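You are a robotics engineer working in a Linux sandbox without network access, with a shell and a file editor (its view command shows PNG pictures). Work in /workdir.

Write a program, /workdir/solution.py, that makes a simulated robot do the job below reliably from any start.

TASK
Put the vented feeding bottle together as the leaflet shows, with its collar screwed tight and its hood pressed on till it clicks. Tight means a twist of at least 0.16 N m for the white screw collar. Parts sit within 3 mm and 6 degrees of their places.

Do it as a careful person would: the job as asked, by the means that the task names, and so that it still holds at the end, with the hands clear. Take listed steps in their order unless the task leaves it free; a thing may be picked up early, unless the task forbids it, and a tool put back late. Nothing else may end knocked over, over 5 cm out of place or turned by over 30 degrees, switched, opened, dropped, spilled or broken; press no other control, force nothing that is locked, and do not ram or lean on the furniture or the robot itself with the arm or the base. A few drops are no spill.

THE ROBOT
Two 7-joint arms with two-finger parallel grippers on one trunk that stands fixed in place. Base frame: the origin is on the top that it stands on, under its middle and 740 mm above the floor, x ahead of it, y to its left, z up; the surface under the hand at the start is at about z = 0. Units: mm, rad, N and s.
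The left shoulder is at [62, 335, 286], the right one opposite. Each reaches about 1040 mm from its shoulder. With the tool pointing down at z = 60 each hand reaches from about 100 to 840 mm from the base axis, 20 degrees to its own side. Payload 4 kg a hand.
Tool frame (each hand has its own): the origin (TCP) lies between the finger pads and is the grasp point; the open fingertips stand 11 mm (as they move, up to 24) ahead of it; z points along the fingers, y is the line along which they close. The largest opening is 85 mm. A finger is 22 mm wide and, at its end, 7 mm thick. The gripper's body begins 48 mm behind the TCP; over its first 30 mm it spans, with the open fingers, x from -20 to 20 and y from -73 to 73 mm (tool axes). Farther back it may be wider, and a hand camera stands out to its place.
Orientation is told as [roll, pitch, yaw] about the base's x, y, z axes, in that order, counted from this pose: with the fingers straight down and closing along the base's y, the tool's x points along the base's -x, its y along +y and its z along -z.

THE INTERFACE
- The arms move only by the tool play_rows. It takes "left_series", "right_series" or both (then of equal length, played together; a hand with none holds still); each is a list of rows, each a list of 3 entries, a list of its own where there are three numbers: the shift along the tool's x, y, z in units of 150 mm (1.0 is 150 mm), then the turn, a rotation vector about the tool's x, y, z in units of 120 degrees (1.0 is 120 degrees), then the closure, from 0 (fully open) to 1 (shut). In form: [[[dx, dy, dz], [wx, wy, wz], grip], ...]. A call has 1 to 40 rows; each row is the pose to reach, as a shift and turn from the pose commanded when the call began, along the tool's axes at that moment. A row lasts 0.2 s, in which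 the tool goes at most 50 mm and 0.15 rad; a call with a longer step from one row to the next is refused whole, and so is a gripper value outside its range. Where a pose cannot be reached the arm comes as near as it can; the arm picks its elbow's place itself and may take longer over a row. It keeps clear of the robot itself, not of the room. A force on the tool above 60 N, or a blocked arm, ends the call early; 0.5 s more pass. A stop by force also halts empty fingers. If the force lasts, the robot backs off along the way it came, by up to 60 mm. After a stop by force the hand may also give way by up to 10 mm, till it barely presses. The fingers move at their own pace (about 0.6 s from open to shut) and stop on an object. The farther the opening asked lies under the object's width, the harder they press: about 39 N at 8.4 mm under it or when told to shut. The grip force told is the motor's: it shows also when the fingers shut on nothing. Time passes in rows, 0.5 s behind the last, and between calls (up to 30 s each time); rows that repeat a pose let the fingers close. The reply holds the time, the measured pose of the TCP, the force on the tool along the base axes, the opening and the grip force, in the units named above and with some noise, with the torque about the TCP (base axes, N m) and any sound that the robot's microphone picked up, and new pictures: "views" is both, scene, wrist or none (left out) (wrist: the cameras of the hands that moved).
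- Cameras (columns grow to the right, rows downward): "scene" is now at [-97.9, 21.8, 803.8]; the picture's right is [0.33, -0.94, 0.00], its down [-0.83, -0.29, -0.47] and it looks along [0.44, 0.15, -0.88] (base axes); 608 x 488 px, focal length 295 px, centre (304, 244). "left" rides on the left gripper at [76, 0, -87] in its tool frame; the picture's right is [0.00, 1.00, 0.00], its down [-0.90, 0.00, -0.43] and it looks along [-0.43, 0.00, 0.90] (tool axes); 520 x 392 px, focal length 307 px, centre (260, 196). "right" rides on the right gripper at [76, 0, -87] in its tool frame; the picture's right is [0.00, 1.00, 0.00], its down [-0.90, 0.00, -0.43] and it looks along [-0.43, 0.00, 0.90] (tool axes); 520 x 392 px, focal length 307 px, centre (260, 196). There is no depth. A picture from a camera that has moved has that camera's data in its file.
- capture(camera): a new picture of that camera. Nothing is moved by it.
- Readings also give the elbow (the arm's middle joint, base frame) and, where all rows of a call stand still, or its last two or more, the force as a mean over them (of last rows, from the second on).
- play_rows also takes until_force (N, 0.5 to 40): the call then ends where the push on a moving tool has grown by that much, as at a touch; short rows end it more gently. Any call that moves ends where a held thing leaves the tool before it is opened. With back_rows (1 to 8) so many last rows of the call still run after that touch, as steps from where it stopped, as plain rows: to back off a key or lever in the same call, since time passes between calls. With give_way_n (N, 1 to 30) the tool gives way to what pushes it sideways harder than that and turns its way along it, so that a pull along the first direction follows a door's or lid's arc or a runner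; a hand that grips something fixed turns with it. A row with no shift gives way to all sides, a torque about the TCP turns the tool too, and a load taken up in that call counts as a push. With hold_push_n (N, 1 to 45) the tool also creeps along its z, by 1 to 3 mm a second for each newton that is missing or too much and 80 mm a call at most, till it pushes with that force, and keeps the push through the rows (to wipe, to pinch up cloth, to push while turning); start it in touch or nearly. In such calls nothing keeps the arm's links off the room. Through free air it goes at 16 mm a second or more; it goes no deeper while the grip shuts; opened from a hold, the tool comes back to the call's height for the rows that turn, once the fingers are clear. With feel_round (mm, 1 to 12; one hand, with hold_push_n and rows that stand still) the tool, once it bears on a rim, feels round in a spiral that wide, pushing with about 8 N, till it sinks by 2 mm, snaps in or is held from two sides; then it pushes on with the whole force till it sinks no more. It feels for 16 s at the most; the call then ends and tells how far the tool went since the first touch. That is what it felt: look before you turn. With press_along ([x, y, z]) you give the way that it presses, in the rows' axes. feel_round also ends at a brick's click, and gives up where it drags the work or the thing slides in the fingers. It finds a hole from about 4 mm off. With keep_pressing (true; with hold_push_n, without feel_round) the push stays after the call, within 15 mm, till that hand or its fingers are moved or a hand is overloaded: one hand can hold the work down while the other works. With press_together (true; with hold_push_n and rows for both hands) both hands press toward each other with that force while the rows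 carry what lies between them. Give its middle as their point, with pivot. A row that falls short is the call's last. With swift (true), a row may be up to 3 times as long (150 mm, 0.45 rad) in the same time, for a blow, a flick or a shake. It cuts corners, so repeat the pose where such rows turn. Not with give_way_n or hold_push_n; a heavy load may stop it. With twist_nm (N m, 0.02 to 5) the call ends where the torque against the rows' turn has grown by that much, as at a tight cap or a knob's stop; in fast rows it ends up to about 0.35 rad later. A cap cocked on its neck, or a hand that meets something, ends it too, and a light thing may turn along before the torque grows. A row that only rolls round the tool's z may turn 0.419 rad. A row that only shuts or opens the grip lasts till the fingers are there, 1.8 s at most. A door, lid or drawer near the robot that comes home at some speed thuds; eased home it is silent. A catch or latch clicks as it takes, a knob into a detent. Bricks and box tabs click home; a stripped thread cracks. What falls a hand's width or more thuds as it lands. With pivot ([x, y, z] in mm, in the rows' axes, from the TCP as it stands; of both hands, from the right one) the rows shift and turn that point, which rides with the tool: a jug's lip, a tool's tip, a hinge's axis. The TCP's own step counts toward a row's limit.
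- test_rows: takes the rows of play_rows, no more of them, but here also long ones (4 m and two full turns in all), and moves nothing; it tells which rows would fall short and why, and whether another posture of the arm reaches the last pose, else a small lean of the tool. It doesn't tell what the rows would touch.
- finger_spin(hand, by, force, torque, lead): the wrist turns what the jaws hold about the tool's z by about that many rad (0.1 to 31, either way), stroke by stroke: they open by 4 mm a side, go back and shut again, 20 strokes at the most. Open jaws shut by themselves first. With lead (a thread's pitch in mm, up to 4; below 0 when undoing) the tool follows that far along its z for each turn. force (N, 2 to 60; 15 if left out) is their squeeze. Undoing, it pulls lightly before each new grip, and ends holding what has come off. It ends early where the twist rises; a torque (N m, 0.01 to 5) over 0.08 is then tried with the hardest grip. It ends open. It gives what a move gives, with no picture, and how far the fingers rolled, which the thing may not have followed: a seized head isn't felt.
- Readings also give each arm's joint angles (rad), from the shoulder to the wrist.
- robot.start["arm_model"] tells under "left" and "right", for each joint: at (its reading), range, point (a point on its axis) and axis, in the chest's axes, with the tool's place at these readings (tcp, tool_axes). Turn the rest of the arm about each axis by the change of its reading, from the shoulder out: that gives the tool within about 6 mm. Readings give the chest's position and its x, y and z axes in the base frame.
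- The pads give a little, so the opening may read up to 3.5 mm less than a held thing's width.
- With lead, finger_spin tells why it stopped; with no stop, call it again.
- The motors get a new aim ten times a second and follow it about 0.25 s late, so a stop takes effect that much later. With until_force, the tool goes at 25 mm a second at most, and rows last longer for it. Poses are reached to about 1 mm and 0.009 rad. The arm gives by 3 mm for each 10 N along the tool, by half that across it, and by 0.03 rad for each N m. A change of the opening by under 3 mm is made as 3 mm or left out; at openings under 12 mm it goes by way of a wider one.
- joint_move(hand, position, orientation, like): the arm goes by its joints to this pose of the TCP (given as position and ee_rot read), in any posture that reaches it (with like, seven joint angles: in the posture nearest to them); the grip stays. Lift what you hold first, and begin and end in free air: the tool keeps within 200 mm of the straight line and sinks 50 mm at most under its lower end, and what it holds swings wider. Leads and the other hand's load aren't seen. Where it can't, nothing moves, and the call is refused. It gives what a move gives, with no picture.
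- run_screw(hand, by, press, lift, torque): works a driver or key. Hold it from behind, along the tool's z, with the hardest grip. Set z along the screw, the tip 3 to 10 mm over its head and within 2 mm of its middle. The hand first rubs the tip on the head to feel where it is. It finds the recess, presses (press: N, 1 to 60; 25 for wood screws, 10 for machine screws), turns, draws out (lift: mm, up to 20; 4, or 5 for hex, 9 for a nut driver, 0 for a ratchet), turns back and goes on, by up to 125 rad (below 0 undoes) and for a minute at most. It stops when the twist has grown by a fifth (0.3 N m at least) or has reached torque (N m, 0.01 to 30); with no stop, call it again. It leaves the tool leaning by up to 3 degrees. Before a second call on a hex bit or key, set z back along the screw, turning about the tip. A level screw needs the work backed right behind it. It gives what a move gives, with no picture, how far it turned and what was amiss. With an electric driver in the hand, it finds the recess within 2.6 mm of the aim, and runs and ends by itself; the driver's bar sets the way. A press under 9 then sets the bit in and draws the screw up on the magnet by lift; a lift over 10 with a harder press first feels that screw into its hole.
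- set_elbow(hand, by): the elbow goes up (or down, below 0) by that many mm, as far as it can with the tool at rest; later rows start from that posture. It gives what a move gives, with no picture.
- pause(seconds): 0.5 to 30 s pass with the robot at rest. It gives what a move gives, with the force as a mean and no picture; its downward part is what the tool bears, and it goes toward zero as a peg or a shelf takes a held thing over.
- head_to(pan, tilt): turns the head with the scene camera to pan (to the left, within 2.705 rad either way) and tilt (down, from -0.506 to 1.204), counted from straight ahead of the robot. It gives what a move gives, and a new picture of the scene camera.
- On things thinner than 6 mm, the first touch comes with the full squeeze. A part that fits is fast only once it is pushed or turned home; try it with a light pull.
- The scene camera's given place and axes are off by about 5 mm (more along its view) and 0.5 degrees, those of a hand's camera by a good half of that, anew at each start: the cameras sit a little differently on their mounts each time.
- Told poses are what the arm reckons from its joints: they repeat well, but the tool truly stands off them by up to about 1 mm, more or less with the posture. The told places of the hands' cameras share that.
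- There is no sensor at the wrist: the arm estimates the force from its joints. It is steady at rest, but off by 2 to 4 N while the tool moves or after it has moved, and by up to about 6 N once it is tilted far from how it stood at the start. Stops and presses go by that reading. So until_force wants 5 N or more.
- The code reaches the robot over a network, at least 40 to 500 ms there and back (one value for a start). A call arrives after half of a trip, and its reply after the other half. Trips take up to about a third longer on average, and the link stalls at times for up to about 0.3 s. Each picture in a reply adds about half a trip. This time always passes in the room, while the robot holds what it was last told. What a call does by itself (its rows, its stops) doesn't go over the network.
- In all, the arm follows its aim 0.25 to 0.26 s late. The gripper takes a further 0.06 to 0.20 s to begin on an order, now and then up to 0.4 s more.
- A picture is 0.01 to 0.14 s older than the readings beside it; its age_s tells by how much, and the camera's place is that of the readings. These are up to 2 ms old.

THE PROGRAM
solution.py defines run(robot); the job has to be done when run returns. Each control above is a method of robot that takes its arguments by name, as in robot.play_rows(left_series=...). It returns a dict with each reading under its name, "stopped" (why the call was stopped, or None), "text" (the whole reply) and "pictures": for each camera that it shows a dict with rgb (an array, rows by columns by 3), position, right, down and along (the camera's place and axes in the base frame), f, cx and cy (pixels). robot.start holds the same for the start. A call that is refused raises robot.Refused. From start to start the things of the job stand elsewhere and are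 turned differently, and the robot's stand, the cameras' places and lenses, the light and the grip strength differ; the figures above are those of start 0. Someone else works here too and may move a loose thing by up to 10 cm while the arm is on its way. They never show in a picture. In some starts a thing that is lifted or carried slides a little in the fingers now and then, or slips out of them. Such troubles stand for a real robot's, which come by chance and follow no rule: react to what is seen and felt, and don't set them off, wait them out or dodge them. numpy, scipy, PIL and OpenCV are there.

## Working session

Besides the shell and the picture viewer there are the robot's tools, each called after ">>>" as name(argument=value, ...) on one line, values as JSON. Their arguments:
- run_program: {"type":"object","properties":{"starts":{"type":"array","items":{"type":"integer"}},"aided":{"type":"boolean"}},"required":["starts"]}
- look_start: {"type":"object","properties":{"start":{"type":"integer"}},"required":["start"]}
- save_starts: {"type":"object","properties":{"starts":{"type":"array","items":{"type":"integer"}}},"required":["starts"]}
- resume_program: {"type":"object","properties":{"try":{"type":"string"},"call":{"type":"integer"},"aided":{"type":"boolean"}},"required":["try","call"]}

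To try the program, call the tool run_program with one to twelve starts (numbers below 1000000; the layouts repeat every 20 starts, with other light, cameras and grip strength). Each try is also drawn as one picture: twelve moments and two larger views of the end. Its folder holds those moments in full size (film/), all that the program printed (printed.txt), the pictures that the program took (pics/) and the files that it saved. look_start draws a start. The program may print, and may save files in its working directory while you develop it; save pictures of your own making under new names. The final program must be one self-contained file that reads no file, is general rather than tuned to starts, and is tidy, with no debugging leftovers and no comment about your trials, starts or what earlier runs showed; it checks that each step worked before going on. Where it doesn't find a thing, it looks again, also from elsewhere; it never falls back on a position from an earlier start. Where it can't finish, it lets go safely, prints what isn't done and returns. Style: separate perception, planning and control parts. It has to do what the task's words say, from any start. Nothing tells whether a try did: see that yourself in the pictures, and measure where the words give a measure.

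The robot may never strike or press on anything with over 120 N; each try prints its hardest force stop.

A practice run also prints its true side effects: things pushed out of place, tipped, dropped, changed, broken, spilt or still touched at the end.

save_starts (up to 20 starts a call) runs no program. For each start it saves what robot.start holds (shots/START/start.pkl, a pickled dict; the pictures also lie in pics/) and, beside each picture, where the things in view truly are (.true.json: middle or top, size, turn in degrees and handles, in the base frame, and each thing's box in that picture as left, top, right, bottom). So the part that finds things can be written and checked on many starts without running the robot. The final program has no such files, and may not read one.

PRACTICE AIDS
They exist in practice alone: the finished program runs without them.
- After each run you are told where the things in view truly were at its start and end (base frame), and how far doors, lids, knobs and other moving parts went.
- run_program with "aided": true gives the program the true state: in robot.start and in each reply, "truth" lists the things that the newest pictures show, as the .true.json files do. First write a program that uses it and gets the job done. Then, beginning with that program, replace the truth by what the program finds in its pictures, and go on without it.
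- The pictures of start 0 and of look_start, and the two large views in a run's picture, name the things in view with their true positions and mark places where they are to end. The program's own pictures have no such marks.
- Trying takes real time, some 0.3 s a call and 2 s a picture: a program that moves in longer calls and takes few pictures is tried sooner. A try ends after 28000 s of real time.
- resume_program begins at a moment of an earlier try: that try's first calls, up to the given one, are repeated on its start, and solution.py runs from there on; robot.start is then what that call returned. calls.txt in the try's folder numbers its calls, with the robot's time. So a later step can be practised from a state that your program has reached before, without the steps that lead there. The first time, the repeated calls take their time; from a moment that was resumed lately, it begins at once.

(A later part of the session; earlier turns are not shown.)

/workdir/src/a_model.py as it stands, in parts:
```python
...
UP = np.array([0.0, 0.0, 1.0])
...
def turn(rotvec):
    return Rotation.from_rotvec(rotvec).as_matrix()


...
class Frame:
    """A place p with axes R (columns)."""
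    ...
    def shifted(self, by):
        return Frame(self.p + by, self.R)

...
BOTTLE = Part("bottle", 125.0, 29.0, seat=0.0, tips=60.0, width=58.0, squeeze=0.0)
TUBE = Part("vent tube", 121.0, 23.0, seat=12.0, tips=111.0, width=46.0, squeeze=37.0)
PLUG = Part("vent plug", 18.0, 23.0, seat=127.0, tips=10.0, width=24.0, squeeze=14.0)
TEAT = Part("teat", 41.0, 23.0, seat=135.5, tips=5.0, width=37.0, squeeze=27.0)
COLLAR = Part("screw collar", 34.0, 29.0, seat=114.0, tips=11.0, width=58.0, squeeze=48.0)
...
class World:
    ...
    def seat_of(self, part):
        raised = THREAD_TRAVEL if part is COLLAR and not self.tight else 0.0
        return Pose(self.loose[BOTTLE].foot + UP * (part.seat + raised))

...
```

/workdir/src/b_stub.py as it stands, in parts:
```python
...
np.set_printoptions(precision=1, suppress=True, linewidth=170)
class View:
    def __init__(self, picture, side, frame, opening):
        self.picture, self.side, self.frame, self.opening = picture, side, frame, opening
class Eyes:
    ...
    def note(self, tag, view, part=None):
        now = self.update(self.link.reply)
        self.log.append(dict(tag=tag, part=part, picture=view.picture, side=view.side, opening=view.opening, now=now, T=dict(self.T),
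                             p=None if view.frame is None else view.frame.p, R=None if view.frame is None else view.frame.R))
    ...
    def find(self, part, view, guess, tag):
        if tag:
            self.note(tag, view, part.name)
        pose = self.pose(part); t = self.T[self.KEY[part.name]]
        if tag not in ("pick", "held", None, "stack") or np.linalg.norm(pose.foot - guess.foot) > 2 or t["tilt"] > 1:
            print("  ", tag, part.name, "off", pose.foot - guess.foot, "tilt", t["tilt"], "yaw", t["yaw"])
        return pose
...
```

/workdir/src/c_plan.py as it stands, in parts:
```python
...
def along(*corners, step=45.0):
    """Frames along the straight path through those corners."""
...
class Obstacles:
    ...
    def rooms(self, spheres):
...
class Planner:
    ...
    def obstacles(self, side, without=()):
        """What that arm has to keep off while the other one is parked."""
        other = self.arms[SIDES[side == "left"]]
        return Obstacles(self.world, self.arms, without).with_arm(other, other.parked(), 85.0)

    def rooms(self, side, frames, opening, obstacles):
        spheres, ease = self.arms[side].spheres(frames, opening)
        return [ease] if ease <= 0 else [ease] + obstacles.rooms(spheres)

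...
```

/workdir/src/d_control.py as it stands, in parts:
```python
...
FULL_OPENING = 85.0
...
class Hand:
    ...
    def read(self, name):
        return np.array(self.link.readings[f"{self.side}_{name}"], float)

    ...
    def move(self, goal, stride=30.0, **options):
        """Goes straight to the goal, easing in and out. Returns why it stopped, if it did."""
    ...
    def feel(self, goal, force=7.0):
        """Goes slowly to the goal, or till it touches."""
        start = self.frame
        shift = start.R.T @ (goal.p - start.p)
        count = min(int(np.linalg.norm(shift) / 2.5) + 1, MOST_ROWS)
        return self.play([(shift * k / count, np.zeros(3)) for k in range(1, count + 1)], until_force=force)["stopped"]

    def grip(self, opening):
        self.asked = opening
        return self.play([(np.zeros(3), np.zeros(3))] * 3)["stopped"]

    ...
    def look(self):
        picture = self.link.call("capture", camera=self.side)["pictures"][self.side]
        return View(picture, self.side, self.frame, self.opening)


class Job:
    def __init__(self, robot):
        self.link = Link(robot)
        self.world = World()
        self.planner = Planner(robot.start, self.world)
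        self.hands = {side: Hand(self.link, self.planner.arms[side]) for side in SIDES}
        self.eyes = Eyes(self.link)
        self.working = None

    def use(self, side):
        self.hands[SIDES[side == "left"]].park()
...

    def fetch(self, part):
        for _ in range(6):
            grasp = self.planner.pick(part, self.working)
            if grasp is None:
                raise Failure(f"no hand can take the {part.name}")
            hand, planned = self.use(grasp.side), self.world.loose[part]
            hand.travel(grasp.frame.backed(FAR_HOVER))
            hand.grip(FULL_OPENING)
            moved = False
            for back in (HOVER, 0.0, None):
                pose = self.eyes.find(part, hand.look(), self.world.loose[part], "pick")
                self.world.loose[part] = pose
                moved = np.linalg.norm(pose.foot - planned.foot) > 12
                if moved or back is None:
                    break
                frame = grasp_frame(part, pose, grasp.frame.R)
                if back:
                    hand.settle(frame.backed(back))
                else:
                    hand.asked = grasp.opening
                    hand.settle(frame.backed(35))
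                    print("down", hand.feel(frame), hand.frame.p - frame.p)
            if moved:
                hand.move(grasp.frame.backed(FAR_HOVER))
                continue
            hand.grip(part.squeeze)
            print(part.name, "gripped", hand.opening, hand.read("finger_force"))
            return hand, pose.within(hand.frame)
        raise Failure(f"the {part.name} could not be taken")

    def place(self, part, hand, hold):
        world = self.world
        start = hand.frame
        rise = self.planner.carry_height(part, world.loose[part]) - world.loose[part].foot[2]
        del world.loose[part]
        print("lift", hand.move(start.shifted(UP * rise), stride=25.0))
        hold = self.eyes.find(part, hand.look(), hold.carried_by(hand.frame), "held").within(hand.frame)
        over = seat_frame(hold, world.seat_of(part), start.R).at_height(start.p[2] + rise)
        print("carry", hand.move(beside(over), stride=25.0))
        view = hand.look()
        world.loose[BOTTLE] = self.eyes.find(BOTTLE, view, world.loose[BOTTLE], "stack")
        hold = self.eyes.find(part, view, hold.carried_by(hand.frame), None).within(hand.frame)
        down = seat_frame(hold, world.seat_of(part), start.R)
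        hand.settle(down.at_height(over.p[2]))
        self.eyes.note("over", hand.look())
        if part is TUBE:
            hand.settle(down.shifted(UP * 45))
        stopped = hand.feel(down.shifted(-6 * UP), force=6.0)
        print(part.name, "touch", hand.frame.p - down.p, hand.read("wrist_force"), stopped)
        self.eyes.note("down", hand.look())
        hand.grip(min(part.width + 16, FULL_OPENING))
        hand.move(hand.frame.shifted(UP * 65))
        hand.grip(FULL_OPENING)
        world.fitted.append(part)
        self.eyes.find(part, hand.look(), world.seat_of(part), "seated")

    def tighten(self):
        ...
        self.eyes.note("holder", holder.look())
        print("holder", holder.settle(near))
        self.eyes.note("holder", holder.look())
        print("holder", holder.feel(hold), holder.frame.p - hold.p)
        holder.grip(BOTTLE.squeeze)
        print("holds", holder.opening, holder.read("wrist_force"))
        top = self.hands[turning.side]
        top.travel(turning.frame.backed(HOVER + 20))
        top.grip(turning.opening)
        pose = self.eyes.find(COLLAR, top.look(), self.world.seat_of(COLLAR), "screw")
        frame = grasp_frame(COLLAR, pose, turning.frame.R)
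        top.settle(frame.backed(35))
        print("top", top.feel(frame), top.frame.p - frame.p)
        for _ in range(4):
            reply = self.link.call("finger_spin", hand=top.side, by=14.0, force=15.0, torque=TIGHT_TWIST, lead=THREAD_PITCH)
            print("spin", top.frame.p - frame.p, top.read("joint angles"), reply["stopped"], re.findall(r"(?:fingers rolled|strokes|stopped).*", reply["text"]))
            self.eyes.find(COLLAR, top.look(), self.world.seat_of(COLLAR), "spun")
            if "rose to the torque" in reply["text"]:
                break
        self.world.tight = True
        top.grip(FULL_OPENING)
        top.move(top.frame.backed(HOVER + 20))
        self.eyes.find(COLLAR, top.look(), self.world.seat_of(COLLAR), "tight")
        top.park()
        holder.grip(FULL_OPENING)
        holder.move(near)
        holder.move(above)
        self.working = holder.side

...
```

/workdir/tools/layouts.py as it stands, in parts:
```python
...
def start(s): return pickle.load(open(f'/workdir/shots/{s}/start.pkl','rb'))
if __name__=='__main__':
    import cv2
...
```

View /workdir/tmp/a.png

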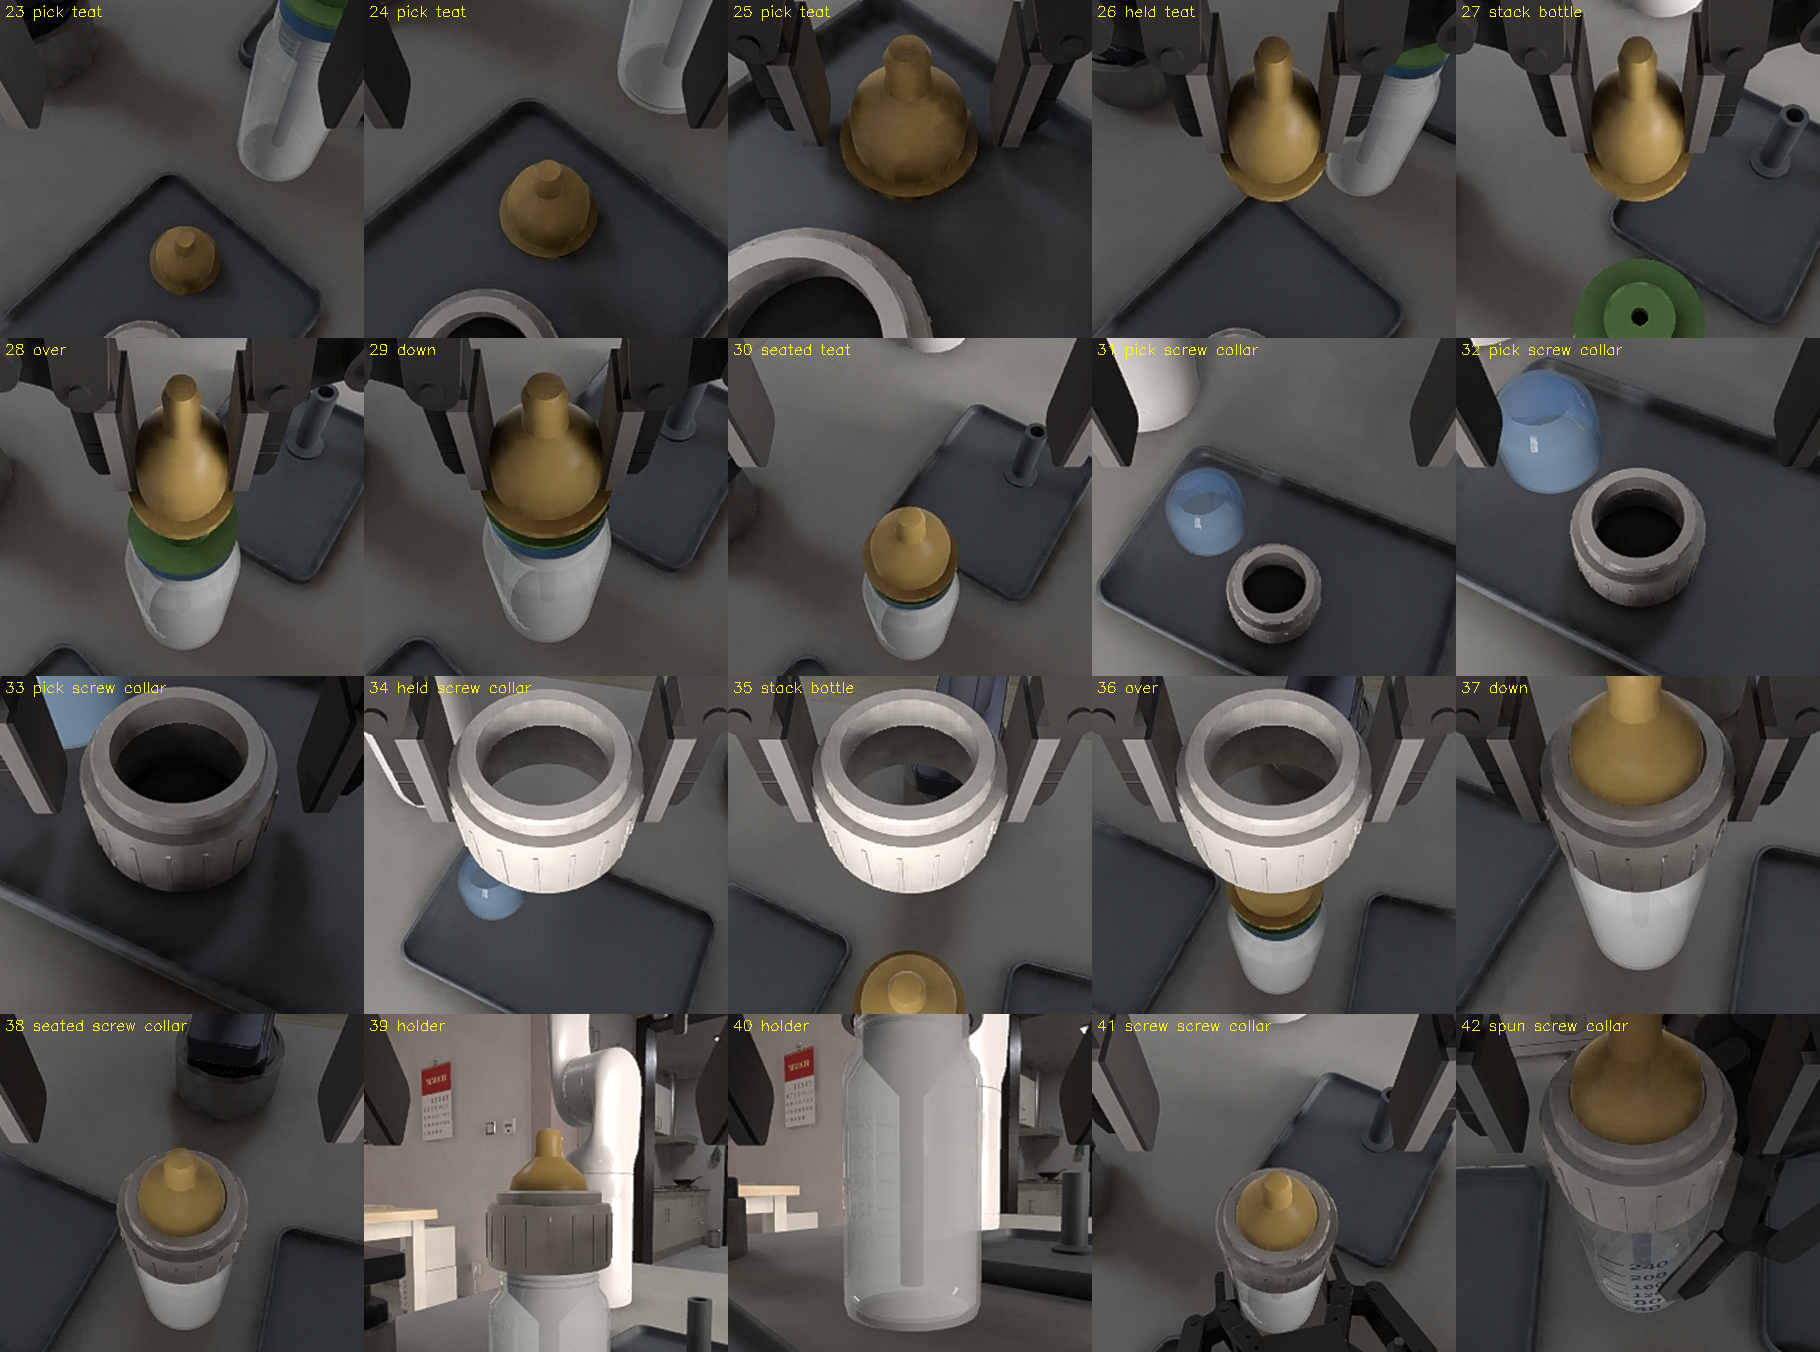

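```bash
cd /workdir; python - <<'E'
s=open('src/c_plan.py').read()
s+='''
    def swivels(self, side, frame, obstacles):
        """Frames turned about the tool's z, as far apart as there is room for."""
        angles = [0.0, 0.0]
        for end, sign in enumerate((-1, 1)):
            for angle in sign * np.arange(0.25, 1.8, 0.25):
                turned = Frame(frame.p, frame.R @ turn(UP * angle))
                if min(self.rooms(side, along(frame, turned), 85.0, obstacles)) < 0.45:
                    break
                angles[end] = angle
        low = max(angles[0], min(-1.0, angles[1] - 2.0))
        return [Frame(frame.p, frame.R @ turn(UP * a)) for a in (low, min(angles[1], low + 2.0)) if a]
'''
open('src/c_plan.py','w').write(s)
s=open('src/d_control.py').read()
s=s.replace('''            moved = False
''','''            self.calibrate(hand, part)
            moved = False
''')
s=s.replace('''    def fetch(self''','''    def calibrate(self, hand, part):
        if hand.side in self.calibrated:
            return
        self.calibrated.add(hand.side)
        here = hand.frame
        for frame in self.planner.swivels(hand.side, here, self.planner.obstacles(hand.side)):
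            hand.move(frame)
            self.eyes.find(part, hand.look(), self.world.loose.get(part) or self.world.seat_of(part), "swivel")
        hand.move(here)

    def fetch(self''')
s=s.replace('''        self.working = None
''','''        self.working = None
        self.calibrated = set()
''')
s=s.replace('''        self.eyes.note("down", hand.look())
''','''        self.eyes.note("down", hand.look(), part.name)
        if part is TEAT:
            hand.grip(TEAT.width + 1)
            hand.feel(down.shifted(-8 * UP), force=6.0)
            print("flange", hand.frame.p - down.p)
''')
s=s.replace('''        top.grip(turning.opening)
''','''        top.grip(FULL_OPENING)
        self.calibrate(top, COLLAR)
        top.asked = turning.opening
''')
s=s.replace('self.eyes.note("over", hand.look())','self.eyes.note("over", hand.look(), part.name)')
s=s.replace('hand.read("wrist_force"), stopped)','hand.read("wrist_force"), (stopped or "")[:60])')
open('src/d_control.py','w').write(s)
s=open('src/b_stub.py').read()
s=s.replace("class View:","import builtins\n_trace=open('trace.txt','w',buffering=1)\ndef print(*a): builtins.print(*a,file=_trace)\nclass View:")
s=s.replace('"pick", "held", None','"pick", "swivel", "held", None')
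open('src/b_stub.py','w').write(s)
s=open('src/a_model.py').read()
s=s.replace("tips=111.0, width=46.0, squeeze=37.0","tips=111.0, width=46.0, squeeze=39.0").replace("width=24.0, squeeze=14.0","width=24.0, squeeze=16.0")
open('src/a_model.py','w').write(s)
E
cat src/a_model.py src/b_stub.py src/c_plan.py src/d_control.py > solution.py
```

```text
(no output)
```

>>> run_program(starts=[0,1,2,4,5,7,8,9,12,15,17,18], aided=true)

```text
start 0: the program ran to its end; ended at 429 s after 211 calls; force stops 0; side effects: none; picture: runs/020_start0/film.png
truly, at the start (base frame, mm): wide-neck feeding bottle middle [239.0, 134.0, 63.0], turned -76.0 degrees; blue vent tube middle [266.0, 330.0, 65.0], turned -88.0 degrees; green vent plug middle [254.0, 260.0, 13.0], turned -88.0 degrees; yellow latex teat middle [282.0, -1.0, 25.0], turned -122.0 degrees; white screw collar middle [274.0, -76.0, 21.0], turned -122.0 degrees; blue teat hood middle [210.0, -116.0, 25.0], turned -122.0 degrees; feeding bottle leaflet middle [561.0, 109.0, 133.0], turned -73.0 degrees; teat parts tray middle [259.0, -66.0, 7.0], turned -122.0 degrees; vent parts tray middle [257.0, 295.0, 32.0], turned -88.0 degrees
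truly, at the end (base frame, mm): wide-neck feeding bottle middle [239.0, 134.0, 63.0], turned -76.0 degrees; yellow latex teat middle [239.0, 134.0, 156.0], turned 2.0 degrees; white screw collar middle [239.0, 134.0, 131.0], turned -118.0 degrees; blue teat hood middle [239.0, 134.0, 163.0], turned -122.0 degrees; vent parts tray middle [257.0, 295.0, 32.0], turned -88.0 degrees; teat parts tray middle [259.0, -66.0, 7.0], turned -122.0 degrees; feeding bottle leaflet middle [561.0, 109.0, 133.0], turned -73.0 degrees

start 1: the program ran to its end; ended at 473 s after 224 calls; force stops 0; side effects: none; picture: runs/020_start1/film.png
truly, at the start (base frame, mm): wide-neck feeding bottle middle [360.0, -84.0, 63.0], turned 148.0 degrees; blue vent tube middle [525.0, -191.0, 65.0], turned 135.0 degrees; green vent plug middle [485.0, -131.0, 13.0], turned 135.0 degrees; yellow latex teat middle [303.0, 11.0, 25.0], turned 138.0 degrees; white screw collar middle [231.0, 32.0, 21.0], turned 138.0 degrees; blue teat hood middle [203.0, 102.0, 25.0], turned 138.0 degrees; vent parts tray middle [507.0, -159.0, 32.0], turned 135.0 degrees; feeding bottle leaflet middle [205.0, -190.0, 133.0], turned 135.0 degrees; teat parts tray middle [243.0, 45.0, 7.0], turned 138.0 degrees
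truly, at the end (base frame, mm): wide-neck feeding bottle middle [359.0, -84.0, 63.0], turned 148.0 degrees; blue vent tube middle [358.0, -85.0, 73.0], turned 134.0 degrees; yellow latex teat middle [358.0, -85.0, 156.0], turned 134.0 degrees; white screw collar middle [359.0, -84.0, 131.0], turned 138.0 degrees; blue teat hood middle [359.0, -84.0, 163.0], turned 138.0 degrees; feeding bottle leaflet middle [205.0, -190.0, 133.0], turned 135.0 degrees; vent parts tray middle [507.0, -159.0, 32.0], turned 135.0 degrees; teat parts tray middle [243.0, 45.0, 7.0], turned 138.0 degrees

start 2: the program ran to its end; ended at 472 s after 224 calls; force stops 0; side effects: none; picture: runs/020_start2/film.png
truly, at the start (base frame, mm): wide-neck feeding bottle middle [216.0, -18.0, 63.0], turned -55.0 degrees; blue vent tube middle [222.0, 169.0, 65.0], turned -81.0 degrees; green vent plug middle [218.0, 98.0, 13.0], turned -81.0 degrees; yellow latex teat middle [194.0, -155.0, 25.0], turned -77.0 degrees; white screw collar middle [241.0, -214.0, 21.0], turned -77.0 degrees; blue teat hood middle [225.0, -288.0, 25.0], turned -77.0 degrees; feeding bottle leaflet middle [480.0, 20.0, 133.0], turned -104.0 degrees; vent parts tray middle [217.0, 133.0, 32.0], turned -81.0 degrees
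truly, at the end (base frame, mm): wide-neck feeding bottle middle [219.0, -18.0, 63.0], turned -55.0 degrees; yellow latex teat middle [219.0, -17.0, 156.0], turned -102.0 degrees; white screw collar middle [219.0, -18.0, 131.0], turned -76.0 degrees; blue teat hood middle [219.0, -18.0, 163.0], turned -77.0 degrees; feeding bottle leaflet middle [480.0, 20.0, 133.0], turned -104.0 degrees; vent parts tray middle [217.0, 133.0, 32.0], turned -81.0 degrees; teat parts tray middle [224.0, -218.0, 7.0], turned -77.0 degrees

start 4: the program ran to its end; ended at 446 s after 215 calls; force stops 0; side effects: none; picture: runs/020_start4/film.png
truly, at the start (base frame, mm): wide-neck feeding bottle middle [225.0, 123.0, 63.0], turned -121.0 degrees; blue vent tube middle [246.0, 331.0, 65.0], turned -69.0 degrees; green vent plug middle [258.0, 260.0, 13.0], turned -69.0 degrees; yellow latex teat middle [258.0, 17.0, 25.0], turned -98.0 degrees; white screw collar middle [282.0, -55.0, 21.0], turned -98.0 degrees; blue teat hood middle [240.0, -118.0, 25.0], turned -98.0 degrees; feeding bottle leaflet middle [534.0, 17.0, 133.0], turned -88.0 degrees; teat parts tray middle [264.0, -53.0, 7.0], turned -98.0 degrees; vent parts tray middle [250.0, 295.0, 32.0], turned -69.0 degrees
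truly, at the end (base frame, mm): wide-neck feeding bottle middle [224.0, 122.0, 63.0], turned -122.0 degrees; green vent plug middle [225.0, 122.0, 137.0], turned -67.0 degrees; yellow latex teat middle [261.0, 18.0, 25.0], turned -99.0 degrees; white screw collar middle [224.0, 122.0, 131.0], turned -111.0 degrees; blue teat hood middle [224.0, 122.0, 163.0], turned -106.0 degrees; vent parts tray middle [250.0, 295.0, 32.0], turned -69.0 degrees; teat parts tray middle [264.0, -52.0, 7.0], turned -98.0 degrees; feeding bottle leaflet middle [534.0, 17.0, 133.0], turned -88.0 degrees

start 5: the program ran to its end; ended at 456 s after 214 calls; force stops 0; side effects: none; picture: runs/020_start5/film.png
truly, at the start (base frame, mm): wide-neck feeding bottle middle [130.0, 130.0, 63.0], turned -78.0 degrees; blue vent tube middle [201.0, 337.0, 65.0], turned -89.0 degrees; green vent plug middle [187.0, 266.0, 13.0], turned -89.0 degrees; yellow latex teat middle [189.0, -4.0, 25.0], turned -65.0 degrees; white screw collar middle [248.0, -52.0, 21.0], turned -65.0 degrees; blue teat hood middle [246.0, -128.0, 25.0], turned -65.0 degrees; feeding bottle leaflet middle [508.0, 105.0, 133.0], turned -93.0 degrees; teat parts tray middle [231.0, -60.0, 7.0], turned -65.0 degrees
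truly, at the end (base frame, mm): wide-neck feeding bottle middle [130.0, 128.0, 63.0], turned -78.0 degrees; blue vent tube middle [200.0, 336.0, 65.0], turned -93.0 degrees; yellow latex teat middle [130.0, 128.0, 148.0], turned -64.0 degrees; white screw collar middle [130.0, 128.0, 131.0], turned -68.0 degrees; blue teat hood middle [130.0, 128.0, 163.0], turned -58.0 degrees; vent parts tray middle [191.0, 302.0, 32.0], turned -89.0 degrees; teat parts tray middle [231.0, -59.0, 7.0], turned -65.0 degrees

start 7: the program ran to its end; ended at 474 s after 216 calls; force stops 0; side effects: none; picture: runs/020_start7/film.png
truly, at the start (base frame, mm): wide-neck feeding bottle middle [441.0, -47.0, 63.0], turned -15.0 degrees; blue vent tube middle [260.0, -53.0, 65.0], turned -1.0 degrees; green vent plug middle [329.0, -69.0, 13.0], turned -1.0 degrees; yellow latex teat middle [538.0, -118.0, 25.0], turned -3.0 degrees; white screw collar middle [608.0, -89.0, 21.0], turned -3.0 degrees; blue teat hood middle [674.0, -125.0, 25.0], turned -3.0 degrees; feeding bottle leaflet middle [532.0, 171.0, 133.0], turned -14.0 degrees; vent parts tray middle [295.0, -63.0, 32.0], turned -1.0 degrees; teat parts tray middle [607.0, -107.0, 7.0], turned -3.0 degrees
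truly, at the end (base frame, mm): wide-neck feeding bottle middle [440.0, -47.0, 63.0], turned -15.0 degrees; yellow latex teat middle [440.0, -47.0, 156.0], turned 177.0 degrees; white screw collar middle [440.0, -47.0, 131.0], turned -3.0 degrees; blue teat hood middle [440.0, -47.0, 163.0], turned -2.0 degrees; feeding bottle leaflet middle [532.0, 171.0, 133.0], turned -14.0 degrees; vent parts tray middle [295.0, -63.0, 32.0], turned -1.0 degrees; teat parts tray middle [607.0, -107.0, 7.0], turned -3.0 degrees

start 8: the program ran to its end; ended at 445 s after 218 calls; force stops 0; side effects: none; picture: runs/020_start8/film.png
truly, at the start (base frame, mm): wide-neck feeding bottle middle [227.0, 65.0, 63.0], turned -84.0 degrees; blue vent tube middle [276.0, 252.0, 65.0], turned -98.0 degrees; green vent plug middle [252.0, 184.0, 13.0], turned -98.0 degrees; yellow latex teat middle [232.0, -45.0, 25.0], turned -104.0 degrees; white screw collar middle [247.0, -119.0, 21.0], turned -104.0 degrees; blue teat hood middle [198.0, -176.0, 25.0], turned -104.0 degrees; feeding bottle leaflet middle [504.0, 75.0, 133.0], turned -84.0 degrees; teat parts tray middle [230.0, -114.0, 7.0], turned -104.0 degrees; vent parts tray middle [261.0, 218.0, 32.0], turned -98.0 degrees
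truly, at the end (base frame, mm): wide-neck feeding bottle middle [227.0, 65.0, 63.0], turned -84.0 degrees; yellow latex teat middle [228.0, 65.0, 156.0], turned 46.0 degrees; white screw collar middle [227.0, 65.0, 131.0], turned -104.0 degrees; blue teat hood middle [227.0, 65.0, 163.0], turned -104.0 degrees; feeding bottle leaflet middle [504.0, 75.0, 133.0], turned -84.0 degrees; vent parts tray middle [261.0, 218.0, 32.0], turned -98.0 degrees; teat parts tray middle [230.0, -114.0, 7.0], turned -104.0 degrees

start 9: the program ran to its end; ended at 493 s after 212 calls; force stops 0; side effects: none; picture: runs/020_start9/film.png
truly, at the start (base frame, mm): wide-neck feeding bottle middle [252.0, 127.0, 63.0], turned -84.0 degrees; blue vent tube middle [262.0, 301.0, 65.0], turned -93.0 degrees; green vent plug middle [243.0, 232.0, 13.0], turned -93.0 degrees; yellow latex teat middle [272.0, 5.0, 25.0], turned -96.0 degrees; white screw collar middle [297.0, -66.0, 21.0], turned -96.0 degrees; blue teat hood middle [257.0, -130.0, 25.0], turned -96.0 degrees; teat parts tray middle [279.0, -64.0, 7.0], turned -96.0 degrees; feeding bottle leaflet middle [503.0, 193.0, 133.0], turned -99.0 degrees; vent parts tray middle [250.0, 267.0, 32.0], turned -93.0 degrees
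truly, at the end (base frame, mm): wide-neck feeding bottle middle [250.0, 127.0, 63.0], turned -84.0 degrees; yellow latex teat middle [250.0, 127.0, 156.0], turned -97.0 degrees; white screw collar middle [250.0, 127.0, 131.0], turned -96.0 degrees; blue teat hood middle [250.0, 127.0, 163.0], turned -96.0 degrees; feeding bottle leaflet middle [503.0, 193.0, 133.0], turned -99.0 degrees; vent parts tray middle [250.0, 267.0, 32.0], turned -93.0 degrees; teat parts tray middle [279.0, -64.0, 7.0], turned -96.0 degrees

start 12: the program ran to its end; ended at 452 s after 217 calls; force stops 0; side effects: none; picture: runs/020_start12/film.png
truly, at the start (base frame, mm): wide-neck feeding bottle middle [231.0, 40.0, 63.0], turned -79.0 degrees; blue vent tube middle [283.0, 263.0, 65.0], turned -103.0 degrees; green vent plug middle [253.0, 198.0, 13.0], turned -103.0 degrees; yellow latex teat middle [167.0, -56.0, 25.0], turned -92.0 degrees; white screw collar middle [197.0, -125.0, 21.0], turned -92.0 degrees; blue teat hood middle [162.0, -192.0, 25.0], turned -92.0 degrees; feeding bottle leaflet middle [505.0, -7.0, 133.0], turned -83.0 degrees; vent parts tray middle [265.0, 231.0, 32.0], turned -103.0 degrees; teat parts tray middle [179.0, -124.0, 7.0], turned -92.0 degrees
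truly, at the end (base frame, mm): wide-neck feeding bottle middle [230.0, 40.0, 63.0], turned -78.0 degrees; yellow latex teat middle [230.0, 40.0, 156.0], turned -61.0 degrees; white screw collar middle [230.0, 40.0, 131.0], turned -91.0 degrees; blue teat hood middle [230.0, 40.0, 163.0], turned -93.0 degrees; feeding bottle leaflet middle [505.0, -7.0, 133.0], turned -83.0 degrees; teat parts tray middle [180.0, -124.0, 7.0], turned -92.0 degrees; vent parts tray middle [265.0, 231.0, 32.0], turned -103.0 degrees

start 15: the program ran to its end; ended at 501 s after 214 calls; force stops 0; side effects: none; picture: runs/020_start15/film.png
truly, at the start (base frame, mm): wide-neck feeding bottle middle [540.0, -80.0, 63.0], turned 0.0 degrees; blue vent tube middle [355.0, -114.0, 65.0], turned 21.0 degrees; green vent plug middle [426.0, -104.0, 13.0], turned 21.0 degrees; yellow latex teat middle [631.0, -81.0, 25.0], turned 3.0 degrees; white screw collar middle [697.0, -45.0, 21.0], turned 3.0 degrees; blue teat hood middle [767.0, -74.0, 25.0], turned 3.0 degrees; feeding bottle leaflet middle [438.0, 178.0, 133.0], turned -12.0 degrees; vent parts tray middle [391.0, -111.0, 32.0], turned 21.0 degrees; teat parts tray middle [698.0, -63.0, 7.0], turned 3.0 degrees
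truly, at the end (base frame, mm): wide-neck feeding bottle middle [541.0, -83.0, 63.0], turned -8.0 degrees; green vent plug middle [541.0, -83.0, 139.0], turned 12.0 degrees; yellow latex teat middle [631.0, -81.0, 25.0], turned -2.0 degrees; white screw collar middle [541.0, -83.0, 131.0], turned -6.0 degrees; blue teat hood middle [541.0, -83.0, 163.0], turned 3.0 degrees; vent parts tray middle [391.0, -111.0, 32.0], turned 21.0 degrees; feeding bottle leaflet middle [438.0, 178.0, 133.0], turned -12.0 degrees; teat parts tray middle [698.0, -63.0, 7.0], turned 3.0 degrees

start 17: the program ran to its end; ended at 434 s after 220 calls; force stops 0; side effects: none; picture: runs/020_start17/film.png
truly, at the start (base frame, mm): wide-neck feeding bottle middle [540.0, -92.0, 63.0], turned 13.0 degrees; blue vent tube middle [349.0, -83.0, 65.0], turned -18.0 degrees; green vent plug middle [411.0, -119.0, 13.0], turned -18.0 degrees; yellow latex teat middle [656.0, -106.0, 25.0], turned 0.0 degrees; white screw collar middle [724.0, -73.0, 21.0], turned 0.0 degrees; blue teat hood middle [792.0, -105.0, 25.0], turned 0.0 degrees; feeding bottle leaflet middle [574.0, 195.0, 133.0], turned -18.0 degrees; vent parts tray middle [379.0, -104.0, 32.0], turned -18.0 degrees; teat parts tray middle [724.0, -91.0, 7.0], turned 0.0 degrees
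truly, at the end (base frame, mm): wide-neck feeding bottle middle [540.0, -92.0, 63.0], turned 13.0 degrees; yellow latex teat middle [541.0, -91.0, 156.0], turned -120.0 degrees; white screw collar middle [540.0, -92.0, 131.0], turned 0.0 degrees; blue teat hood middle [540.0, -92.0, 163.0], turned 1.0 degrees; vent parts tray middle [379.0, -104.0, 32.0], turned -18.0 degrees; feeding bottle leaflet middle [574.0, 195.0, 133.0], turned -18.0 degrees; teat parts tray middle [724.0, -90.0, 7.0], turned 0.0 degrees

start 18: the program ran to its end; ended at 456 s after 206 calls; force stops 0; side effects: none; picture: runs/020_start18/film.png
truly, at the start (base frame, mm): wide-neck feeding bottle middle [450.0, -82.0, 63.0], turned 10.0 degrees; blue vent tube middle [239.0, -121.0, 65.0], turned 8.0 degrees; green vent plug middle [310.0, -127.0, 13.0], turned 8.0 degrees; yellow latex teat middle [546.0, -136.0, 25.0], turned 2.0 degrees; white screw collar middle [613.0, -101.0, 21.0], turned 2.0 degrees; blue teat hood middle [682.0, -131.0, 25.0], turned 2.0 degrees; feeding bottle leaflet middle [376.0, 230.0, 133.0], turned 15.0 degrees; vent parts tray middle [275.0, -126.0, 32.0], turned 8.0 degrees; teat parts tray middle [614.0, -119.0, 7.0], turned 2.0 degrees
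truly, at the end (base frame, mm): wide-neck feeding bottle middle [451.0, -80.0, 63.0], turned 10.0 degrees; yellow latex teat middle [451.0, -81.0, 156.0], turned -3.0 degrees; white screw collar middle [451.0, -80.0, 131.0], turned 4.0 degrees; blue teat hood middle [451.0, -80.0, 163.0], turned 2.0 degrees; teat parts tray middle [614.0, -119.0, 7.0], turned 2.0 degrees; vent parts tray middle [275.0, -126.0, 32.0], turned 8.0 degrees; feeding bottle leaflet middle [376.0, 230.0, 133.0], turned 15.0 degrees
```

```bash
cd /workdir; for s in 4 5 15; do echo "== $s"; grep -v "^holder None\|^down None\|^lift None\|^carry None" runs/020_start$s/trace.txt | sed 's/stopped in row \([0-9]*\) ([a-z]* hand)//; s/the twist at the wrist rose to the torque asked for/TW/g' | cut -c1-150; done; grep -h "flange\|^press\|^spin" runs/020_start{0,1,2,7,8,9,12,17,18}/trace.txt | sed 's/the twist at the wrist rose to the torque asked for/TW/g' | cut -c1-130
```

```text
== 4
vent tube gripped 44.8 40.1
vent tube touch [ 0.5 -0.4  0.5] [ 0.6  0.1 -0.2] : the force on the tool change
   seated vent tube off [ 0. -1.  0.] tilt 0 yaw -69.0
vent plug gripped 24.0 49.7
vent plug touch [-0.4 -0.  -0. ] [-0.3 -0.3 -0.1] : the force on the tool change
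   seated vent plug off [0. 0. 0.] tilt 0 yaw -69.0
teat gripped 28.4 13.2
lift : the held thing left the tool; the commanded pose is now the measured one
   held teat off [ -0.2   0.1 -47.7] tilt 0 yaw -99.0
   None teat off [  86.  -127.4 -115.2] tilt 0 yaw -99.0
teat touch [   1.7   -5.9 -131.1] [-0.1  0.7 -0.5] 
flange [   1.8   -6.  -130.2]
   seated teat off [  36.  -105.  -131.5] tilt 0 yaw -99.0
screw collar gripped 57.2 51.5
screw collar touch [ 0.5 -0.4  0.8] [ 0.1 -0.1  1.6] : the force on the tool change
   seated screw collar off [-1. -1.  0.] tilt 0 yaw -103.0
holds 57.5 [ 0.6 -0.4 -1.9]
   screw screw collar off [-1. -1.  0.] tilt 0 yaw -103.0
top None [-0.4 -0.3 -0.2]
spin [-1.  -0.1 -4.4] [ 1.1  0.6 -0.2  1.6  0.1  0.9 -0.5] TW ['fingers rolled: 12.933', 'strokes: 7', 'stopped: TW']
   spun screw collar off [-1.  0. -6.] tilt 0 yaw -111.0
   tight screw collar off [-1. -1.  0.] tilt 0 yaw -111.0
hood gripped 54.8 50.3
hood touch [-0.4  0.   0.8] [ 1.7 -1.   0.8] : the force on the tool changed
   seated hood off [0.  0.  0.5] tilt 0 yaw -106.0
press [ 0.2 -1.4  1.3]
press [ 0.7 -1.8  0.1] [-0.9 -1.   3. ] ['heard: snap']
   clicked hood off [ 0.   0.  -0.5] tilt 0 yaw -106.0
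== 5
vent tube gripped 45.5 25.3
lift : the held thing left the tool; the commanded pose is now the measured one
   held vent tube off [  -1.4   -0.4 -104.8] tilt 0 yaw -93.0
   None vent tube off [ 33.4 246.3 -38.7] tilt 0 yaw -93.0
vent tube touch [ 0.1  0.1 -5.4] [-0.9 -0.2 -0.9] 
   seated vent tube off [ 70. 206.  -8.] tilt 0 yaw -93.0
vent plug gripped 23.6 33.6
vent plug touch [ 0.6 -0.6 -6.3] [ 0.1 -2.   0.2] 
   seated vent plug off [ 1.  0. -8.] tilt 0 yaw -91.0
teat gripped 29.2 9.6
teat touch [0.3 0.3 0.5] [-0.5 -0.6  0.7] : the force on the tool change
flange [-0.4 -1.1 -7.8]
   seated teat off [ 1.   0.  -8.5] tilt 0 yaw -64.0
screw collar gripped 57.6 35.8
screw collar touch [-0.4  0.2 -0.4] [ 2.1 -2.  -0.4] : the force on the tool change
   seated screw collar off [-1.  0.  0.] tilt 0 yaw -70.0
holds 57.6 [-1.1  1.2  0.1]
   screw screw collar off [-1. -1.  0.] tilt 0 yaw -69.0
top None [-0.7  0.4  0.2]
spin [-0.2  0.1 -4. ] [ 1.6  0.5  0.3  1.7 -0.2  0.9 -2.1] TW ['fingers rolled: 12.078', 'strokes: 6', 'stopped: TW']
   spun screw collar off [-1. -1. -6.] tilt 0 yaw -68.0
   tight screw collar off [-1. -1.  0.] tilt 0 yaw -68.0
hood gripped 54.4 33.6
hood touch [-0.1 -0.5  4.5] [-0.7  1.4 -0.1] : the force on the tool changed
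   seated hood off [-1.   0.   0.5] tilt 0 yaw -58.0
press [0.7 0.  3.7]
press [ 1.1 -0.3  2.4] [-0.5  0.9  3.7] ['heard: snap']
   clicked hood off [ 0.   0.  -0.5] tilt 0 yaw -58.0
== 15
vent tube gripped 46.4 49.7
vent tube touch [0.6 0.4 1.5] [ 0.1 -0.7  2.7] : the force on the tool change
   seated vent tube off [0. 1. 0.] tilt 0 yaw 24.0
vent plug gripped 23.6 50.1
vent plug touch [0.1 0.1 2.6] [-1.3 -0.8  2.8] : the force on the tool change
   seated vent plug off [0. 1. 3.] tilt 0 yaw 21.0
teat gripped 28.8 9.2
lift : the held thing left the tool; the commanded pose is now the measured one
   held teat off [  -0.4   -0.9 -162.6] tilt 0 yaw -2.0
   None teat off [135.8  31.2  -0.2] tilt 0 yaw -2.0
teat touch [-0.1 -0.2 -5.3] [-0.9  0.5 -0.6] 
flange [-0.1 -0.2 -8.5]
   seated teat off [  91.    -1.  -131.5] tilt 0 yaw -2.0
   pick screw collar off [  0. -47.   0.] tilt 0 yaw 2.0
screw collar gripped 56.0 50.1
screw collar touch [-0.3  0.  -0.1] [ 0.3 -1.   3.4] : the force on the tool change
   seated screw collar off [0. 0. 0.] tilt 0 yaw 3.0
holds 57.2 [-1.8 -3.   4.8]
   screw screw collar off [0. 0. 0.] tilt 0 yaw 2.0
top None [ 0.5 -0.6 -0.9]
spin [-0.2 -0.4 -5.4] [ 0.7  0.9 -0.1  1.   0.1  1.3  0.1] TW ['fingers rolled: 12.584', 'strokes: 7', 'stopped: TW']
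   spun screw collar off [ 1. -4. -6.] tilt 0 yaw -6.0
   tight screw collar off [ 1. -4.  0.] tilt 0 yaw -6.0
hood gripped 53.2 39.0
   held hood off [-4.7  0.7  4. ] tilt 0 yaw 3.0
   stack bottle off [ 1. -4.  0.] tilt 0 yaw -8.0
hood touch [-0.1  0.9  0.5] [ 0.4 -1.   4.3] : the force on the tool change
   seated hood off [0.  1.  0.5] tilt 0 yaw 3.0
press [0.3 0.3 5.9]
press [0.4 0.4 4.7] [-0.3 -1.3  1.2] ['heard: snap']
   clicked hood off [ 0.   1.  -0.5] tilt 0 yaw 3.0
flange [-0.1  0.5 -3.6]
spin [-0.5  0.2 -6. ] [-0.1  0.5 -1.3  2.3  0.6  0.8  1.5] TW ['fingers rolled: 12.217', 'strokes: 6', 'stopped: TW']
press [-0.1 -0.5  1.4]
press [ 0.7 -1.8  0.2] [ 0.4 -1.9 -0.3] ['heard: snap']
flange [ 0.4  0.  -4.5]
spin [-1.1  0.4 -4.1] [ 1.2  0.4  0.7  2.  -0.4  0.9 -1.9] TW ['fingers rolled: 12.584', 'strokes: 6', 'stopped: TW']
press [0.1 0.3 0.8]
press [ 0.6  0.4 -0.4] [ 0.7 -0.9  1.7] ['heard: snap']
flange [-0.1  0.3 -1.9]
spin [-0.1  0.7 -5.5] [ 1.4  0.3  0.4  2.1 -0.2  0.8 -2. ] TW ['fingers rolled: 12.252', 'strokes: 6', 'stopped: TW']
press [ 0.1 -0.3  1.3]
press [ 0.6 -1.   0.1] [ 0.6 -1.3  2.4] ['heard: snap']
flange [-0.2  0.1 -0.1]
spin [ 1.8 -0.1 -5.1] [ 0.4  0.8 -0.6  1.4  0.5  1.1  1.8] TW ['fingers rolled: 12.252', 'strokes: 6', 'stopped: TW']
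press [0.  0.7 2.9]
press [-0.3  0.8  1.6] [-0.9  0.7  1.3] ['heard: snap']
flange [-0.4  0.4 -0.4]
spin [ 1.2  0.8 -5.1] [ 0.2  0.5 -1.1  2.2  0.6  0.8  1.5] TW ['fingers rolled: 12.479', 'strokes: 6', 'stopped: TW']
press [ 0.5 -1.   1.6]
press [ 0.2 -1.1  0.2] [ 0.9 -0.9  4.4] ['heard: snap']
flange [-0.5  0.3 -4.1]
spin [ 2.5  0.  -5.3] [-0.2  0.5 -1.3  2.2  0.7  0.9  1.4] TW ['fingers rolled: 12.654', 'strokes: 6', 'stopped: TW']
press [ 0.9 -1.   1.3]
press [ 0.7 -1.5  0.2] [ 0.8 -1.2  2.9] ['heard: snap']
flange [ 0.2  0.2 -5.3]
spin [ 1.  -0.3 -3. ] [ 0.2  0.6 -1.1  2.1  0.7  0.9  1.5] TW ['fingers rolled: 12.497', 'strokes: 6', 'stopped: TW']
press [ 0.9 -0.9  4. ]
press [ 1.3 -1.1  2.8] [ 3.3 -0.7  3.1] ['heard: snap']
flange [-0.8  0.2 -1.8]
spin [-0.5  0.1 -5.7] [ 0.7  0.9 -0.1  0.9  0.1  1.3  0.1] TW ['fingers rolled: 12.549', 'strokes: 7', 'stopped: TW']
press [ 0.5 -0.1  6.1]
press [3.  1.4 5.4] [-2.9  0.2  0. ] ['heard: snap']
flange [ 0.9 -0.  -3.4]
spin [ 2.2  0.4 -3.5] [ 0.5  0.8 -0.6  1.3  0.5  1.2  1.9] TW ['fingers rolled: 12.078', 'strokes: 6', 'stopped: TW']
press [ 0.8 -0.1  1.4]
press [ 1.5 -0.3  0.4] [ 0.4 -2.4  3.4] ['heard: snap']
```

```bash
cd /workdir; grep -H "seated teat\|seated vent\|held \|pick " runs/020_start{0,1,2,7,8,9,12,17,18}/trace.txt | grep -v "[ \[]0\.\] tilt 0" | cut -c6-100; cat > tools/logv.py <<'E'
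import sys,pickle,glob,numpy as np,cv2
def load(n):
    n=str(n)
    if '_' in n: a,b=n.split('_'); pat=f'/workdir/runs/{int(a):03d}_start{b}/log.pkl'
    else: pat=f'/workdir/runs/{int(n):03d}_*/log.pkl'
    return pickle.load(open(glob.glob(pat)[0],'rb'))
def sheet(items,out='/workdir/tmp/a.png',cols=4,sc=1.0,box=None,flip=True):
    ims=[]
    for label,im in items:
        im=np.ascontiguousarray(im[::-1,::-1,::-1]) if im.shape[1]==520 and flip else np.ascontiguousarray(im[:,:,::-1])
        if box: im=im[box[1]:box[3],box[0]:box[2]]
        im=cv2.resize(im,None,fx=sc,fy=sc,interpolation=cv2.INTER_CUBIC if sc>1 else cv2.INTER_AREA); cv2.putText(im,label,(4,16),0,0.5,(0,255,255),1); ims.append(im)
    h=max(i.shape[0] for i in ims); w=max(i.shape[1] for i in ims); M=np.zeros((h*((len(ims)+cols-1)//cols),w*cols,3),np.uint8)
    for k,i in enumerate(ims): M[k//cols*h:k//cols*h+i.shape[0],k%cols*w:k%cols*w+i.shape[1]]=i
    cv2.imwrite(out,M)
if __name__=='__main__':
    L=load(sys.argv[1]); a,b=int(sys.argv[2]),int(sys.argv[3])
    box=tuple(map(int,sys.argv[6].split(','))) if len(sys.argv)>6 else None
    sheet([(f"{i} {e['tag']} {e['part'] or ''}",e['picture']['rgb']) for i,e in enumerate(L) if a<=i<b],'/workdir/tmp/a.png',int(sys.argv[4]),float(sys.argv[5]),box)
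E
python - <<'E'
import sys; sys.path.insert(0,'/workdir/tools')
from logv import *
sheet([(f'{s}:{i}',load(f'20_{s}')[i]['picture']['rgb']) for s in (0,1,2,15,17) for i in range(6)],cols=6,sc=0.62)
E
```

```text
020_start0/trace.txt:   seated vent plug off [0. 0. 5.] tilt 0 yaw -88.0
020_start0/trace.txt:   held teat off [ 0.4 -0.2 -4.1] tilt 0 yaw -123.0
020_start0/trace.txt:   seated teat off [0.  0.  1.5] tilt 0 yaw -123.0
020_start1/trace.txt:   seated vent plug off [0. 0. 2.] tilt 0 yaw 134.0
020_start1/trace.txt:   seated teat off [ 0.   0.  -0.5] tilt 0 yaw 135.0
020_start2/trace.txt:   seated vent plug off [0. 0. 2.] tilt 0 yaw -80.0
020_start2/trace.txt:   seated teat off [0.  0.  0.5] tilt 0 yaw -81.0
020_start7/trace.txt:   seated vent plug off [0. 0. 3.] tilt 1 yaw -2.0
020_start7/trace.txt:   seated teat off [1.  0.  1.5] tilt 0 yaw -4.0
020_start8/trace.txt:   seated teat off [0.  1.  1.5] tilt 0 yaw -106.0
020_start9/trace.txt:   seated teat off [ 0.   0.  -0.5] tilt 0 yaw -96.0
020_start12/trace.txt:   seated teat off [0.  0.  2.5] tilt 1 yaw -86.0
020_start17/trace.txt:   seated vent plug off [-1.  0.  3.] tilt 0 yaw -19.0
020_start17/trace.txt:   seated teat off [0.  0.  0.5] tilt 0 yaw -1.0
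020_start18/trace.txt:   seated teat off [-1.   0.  -0.5] tilt 0 yaw -2.0
```

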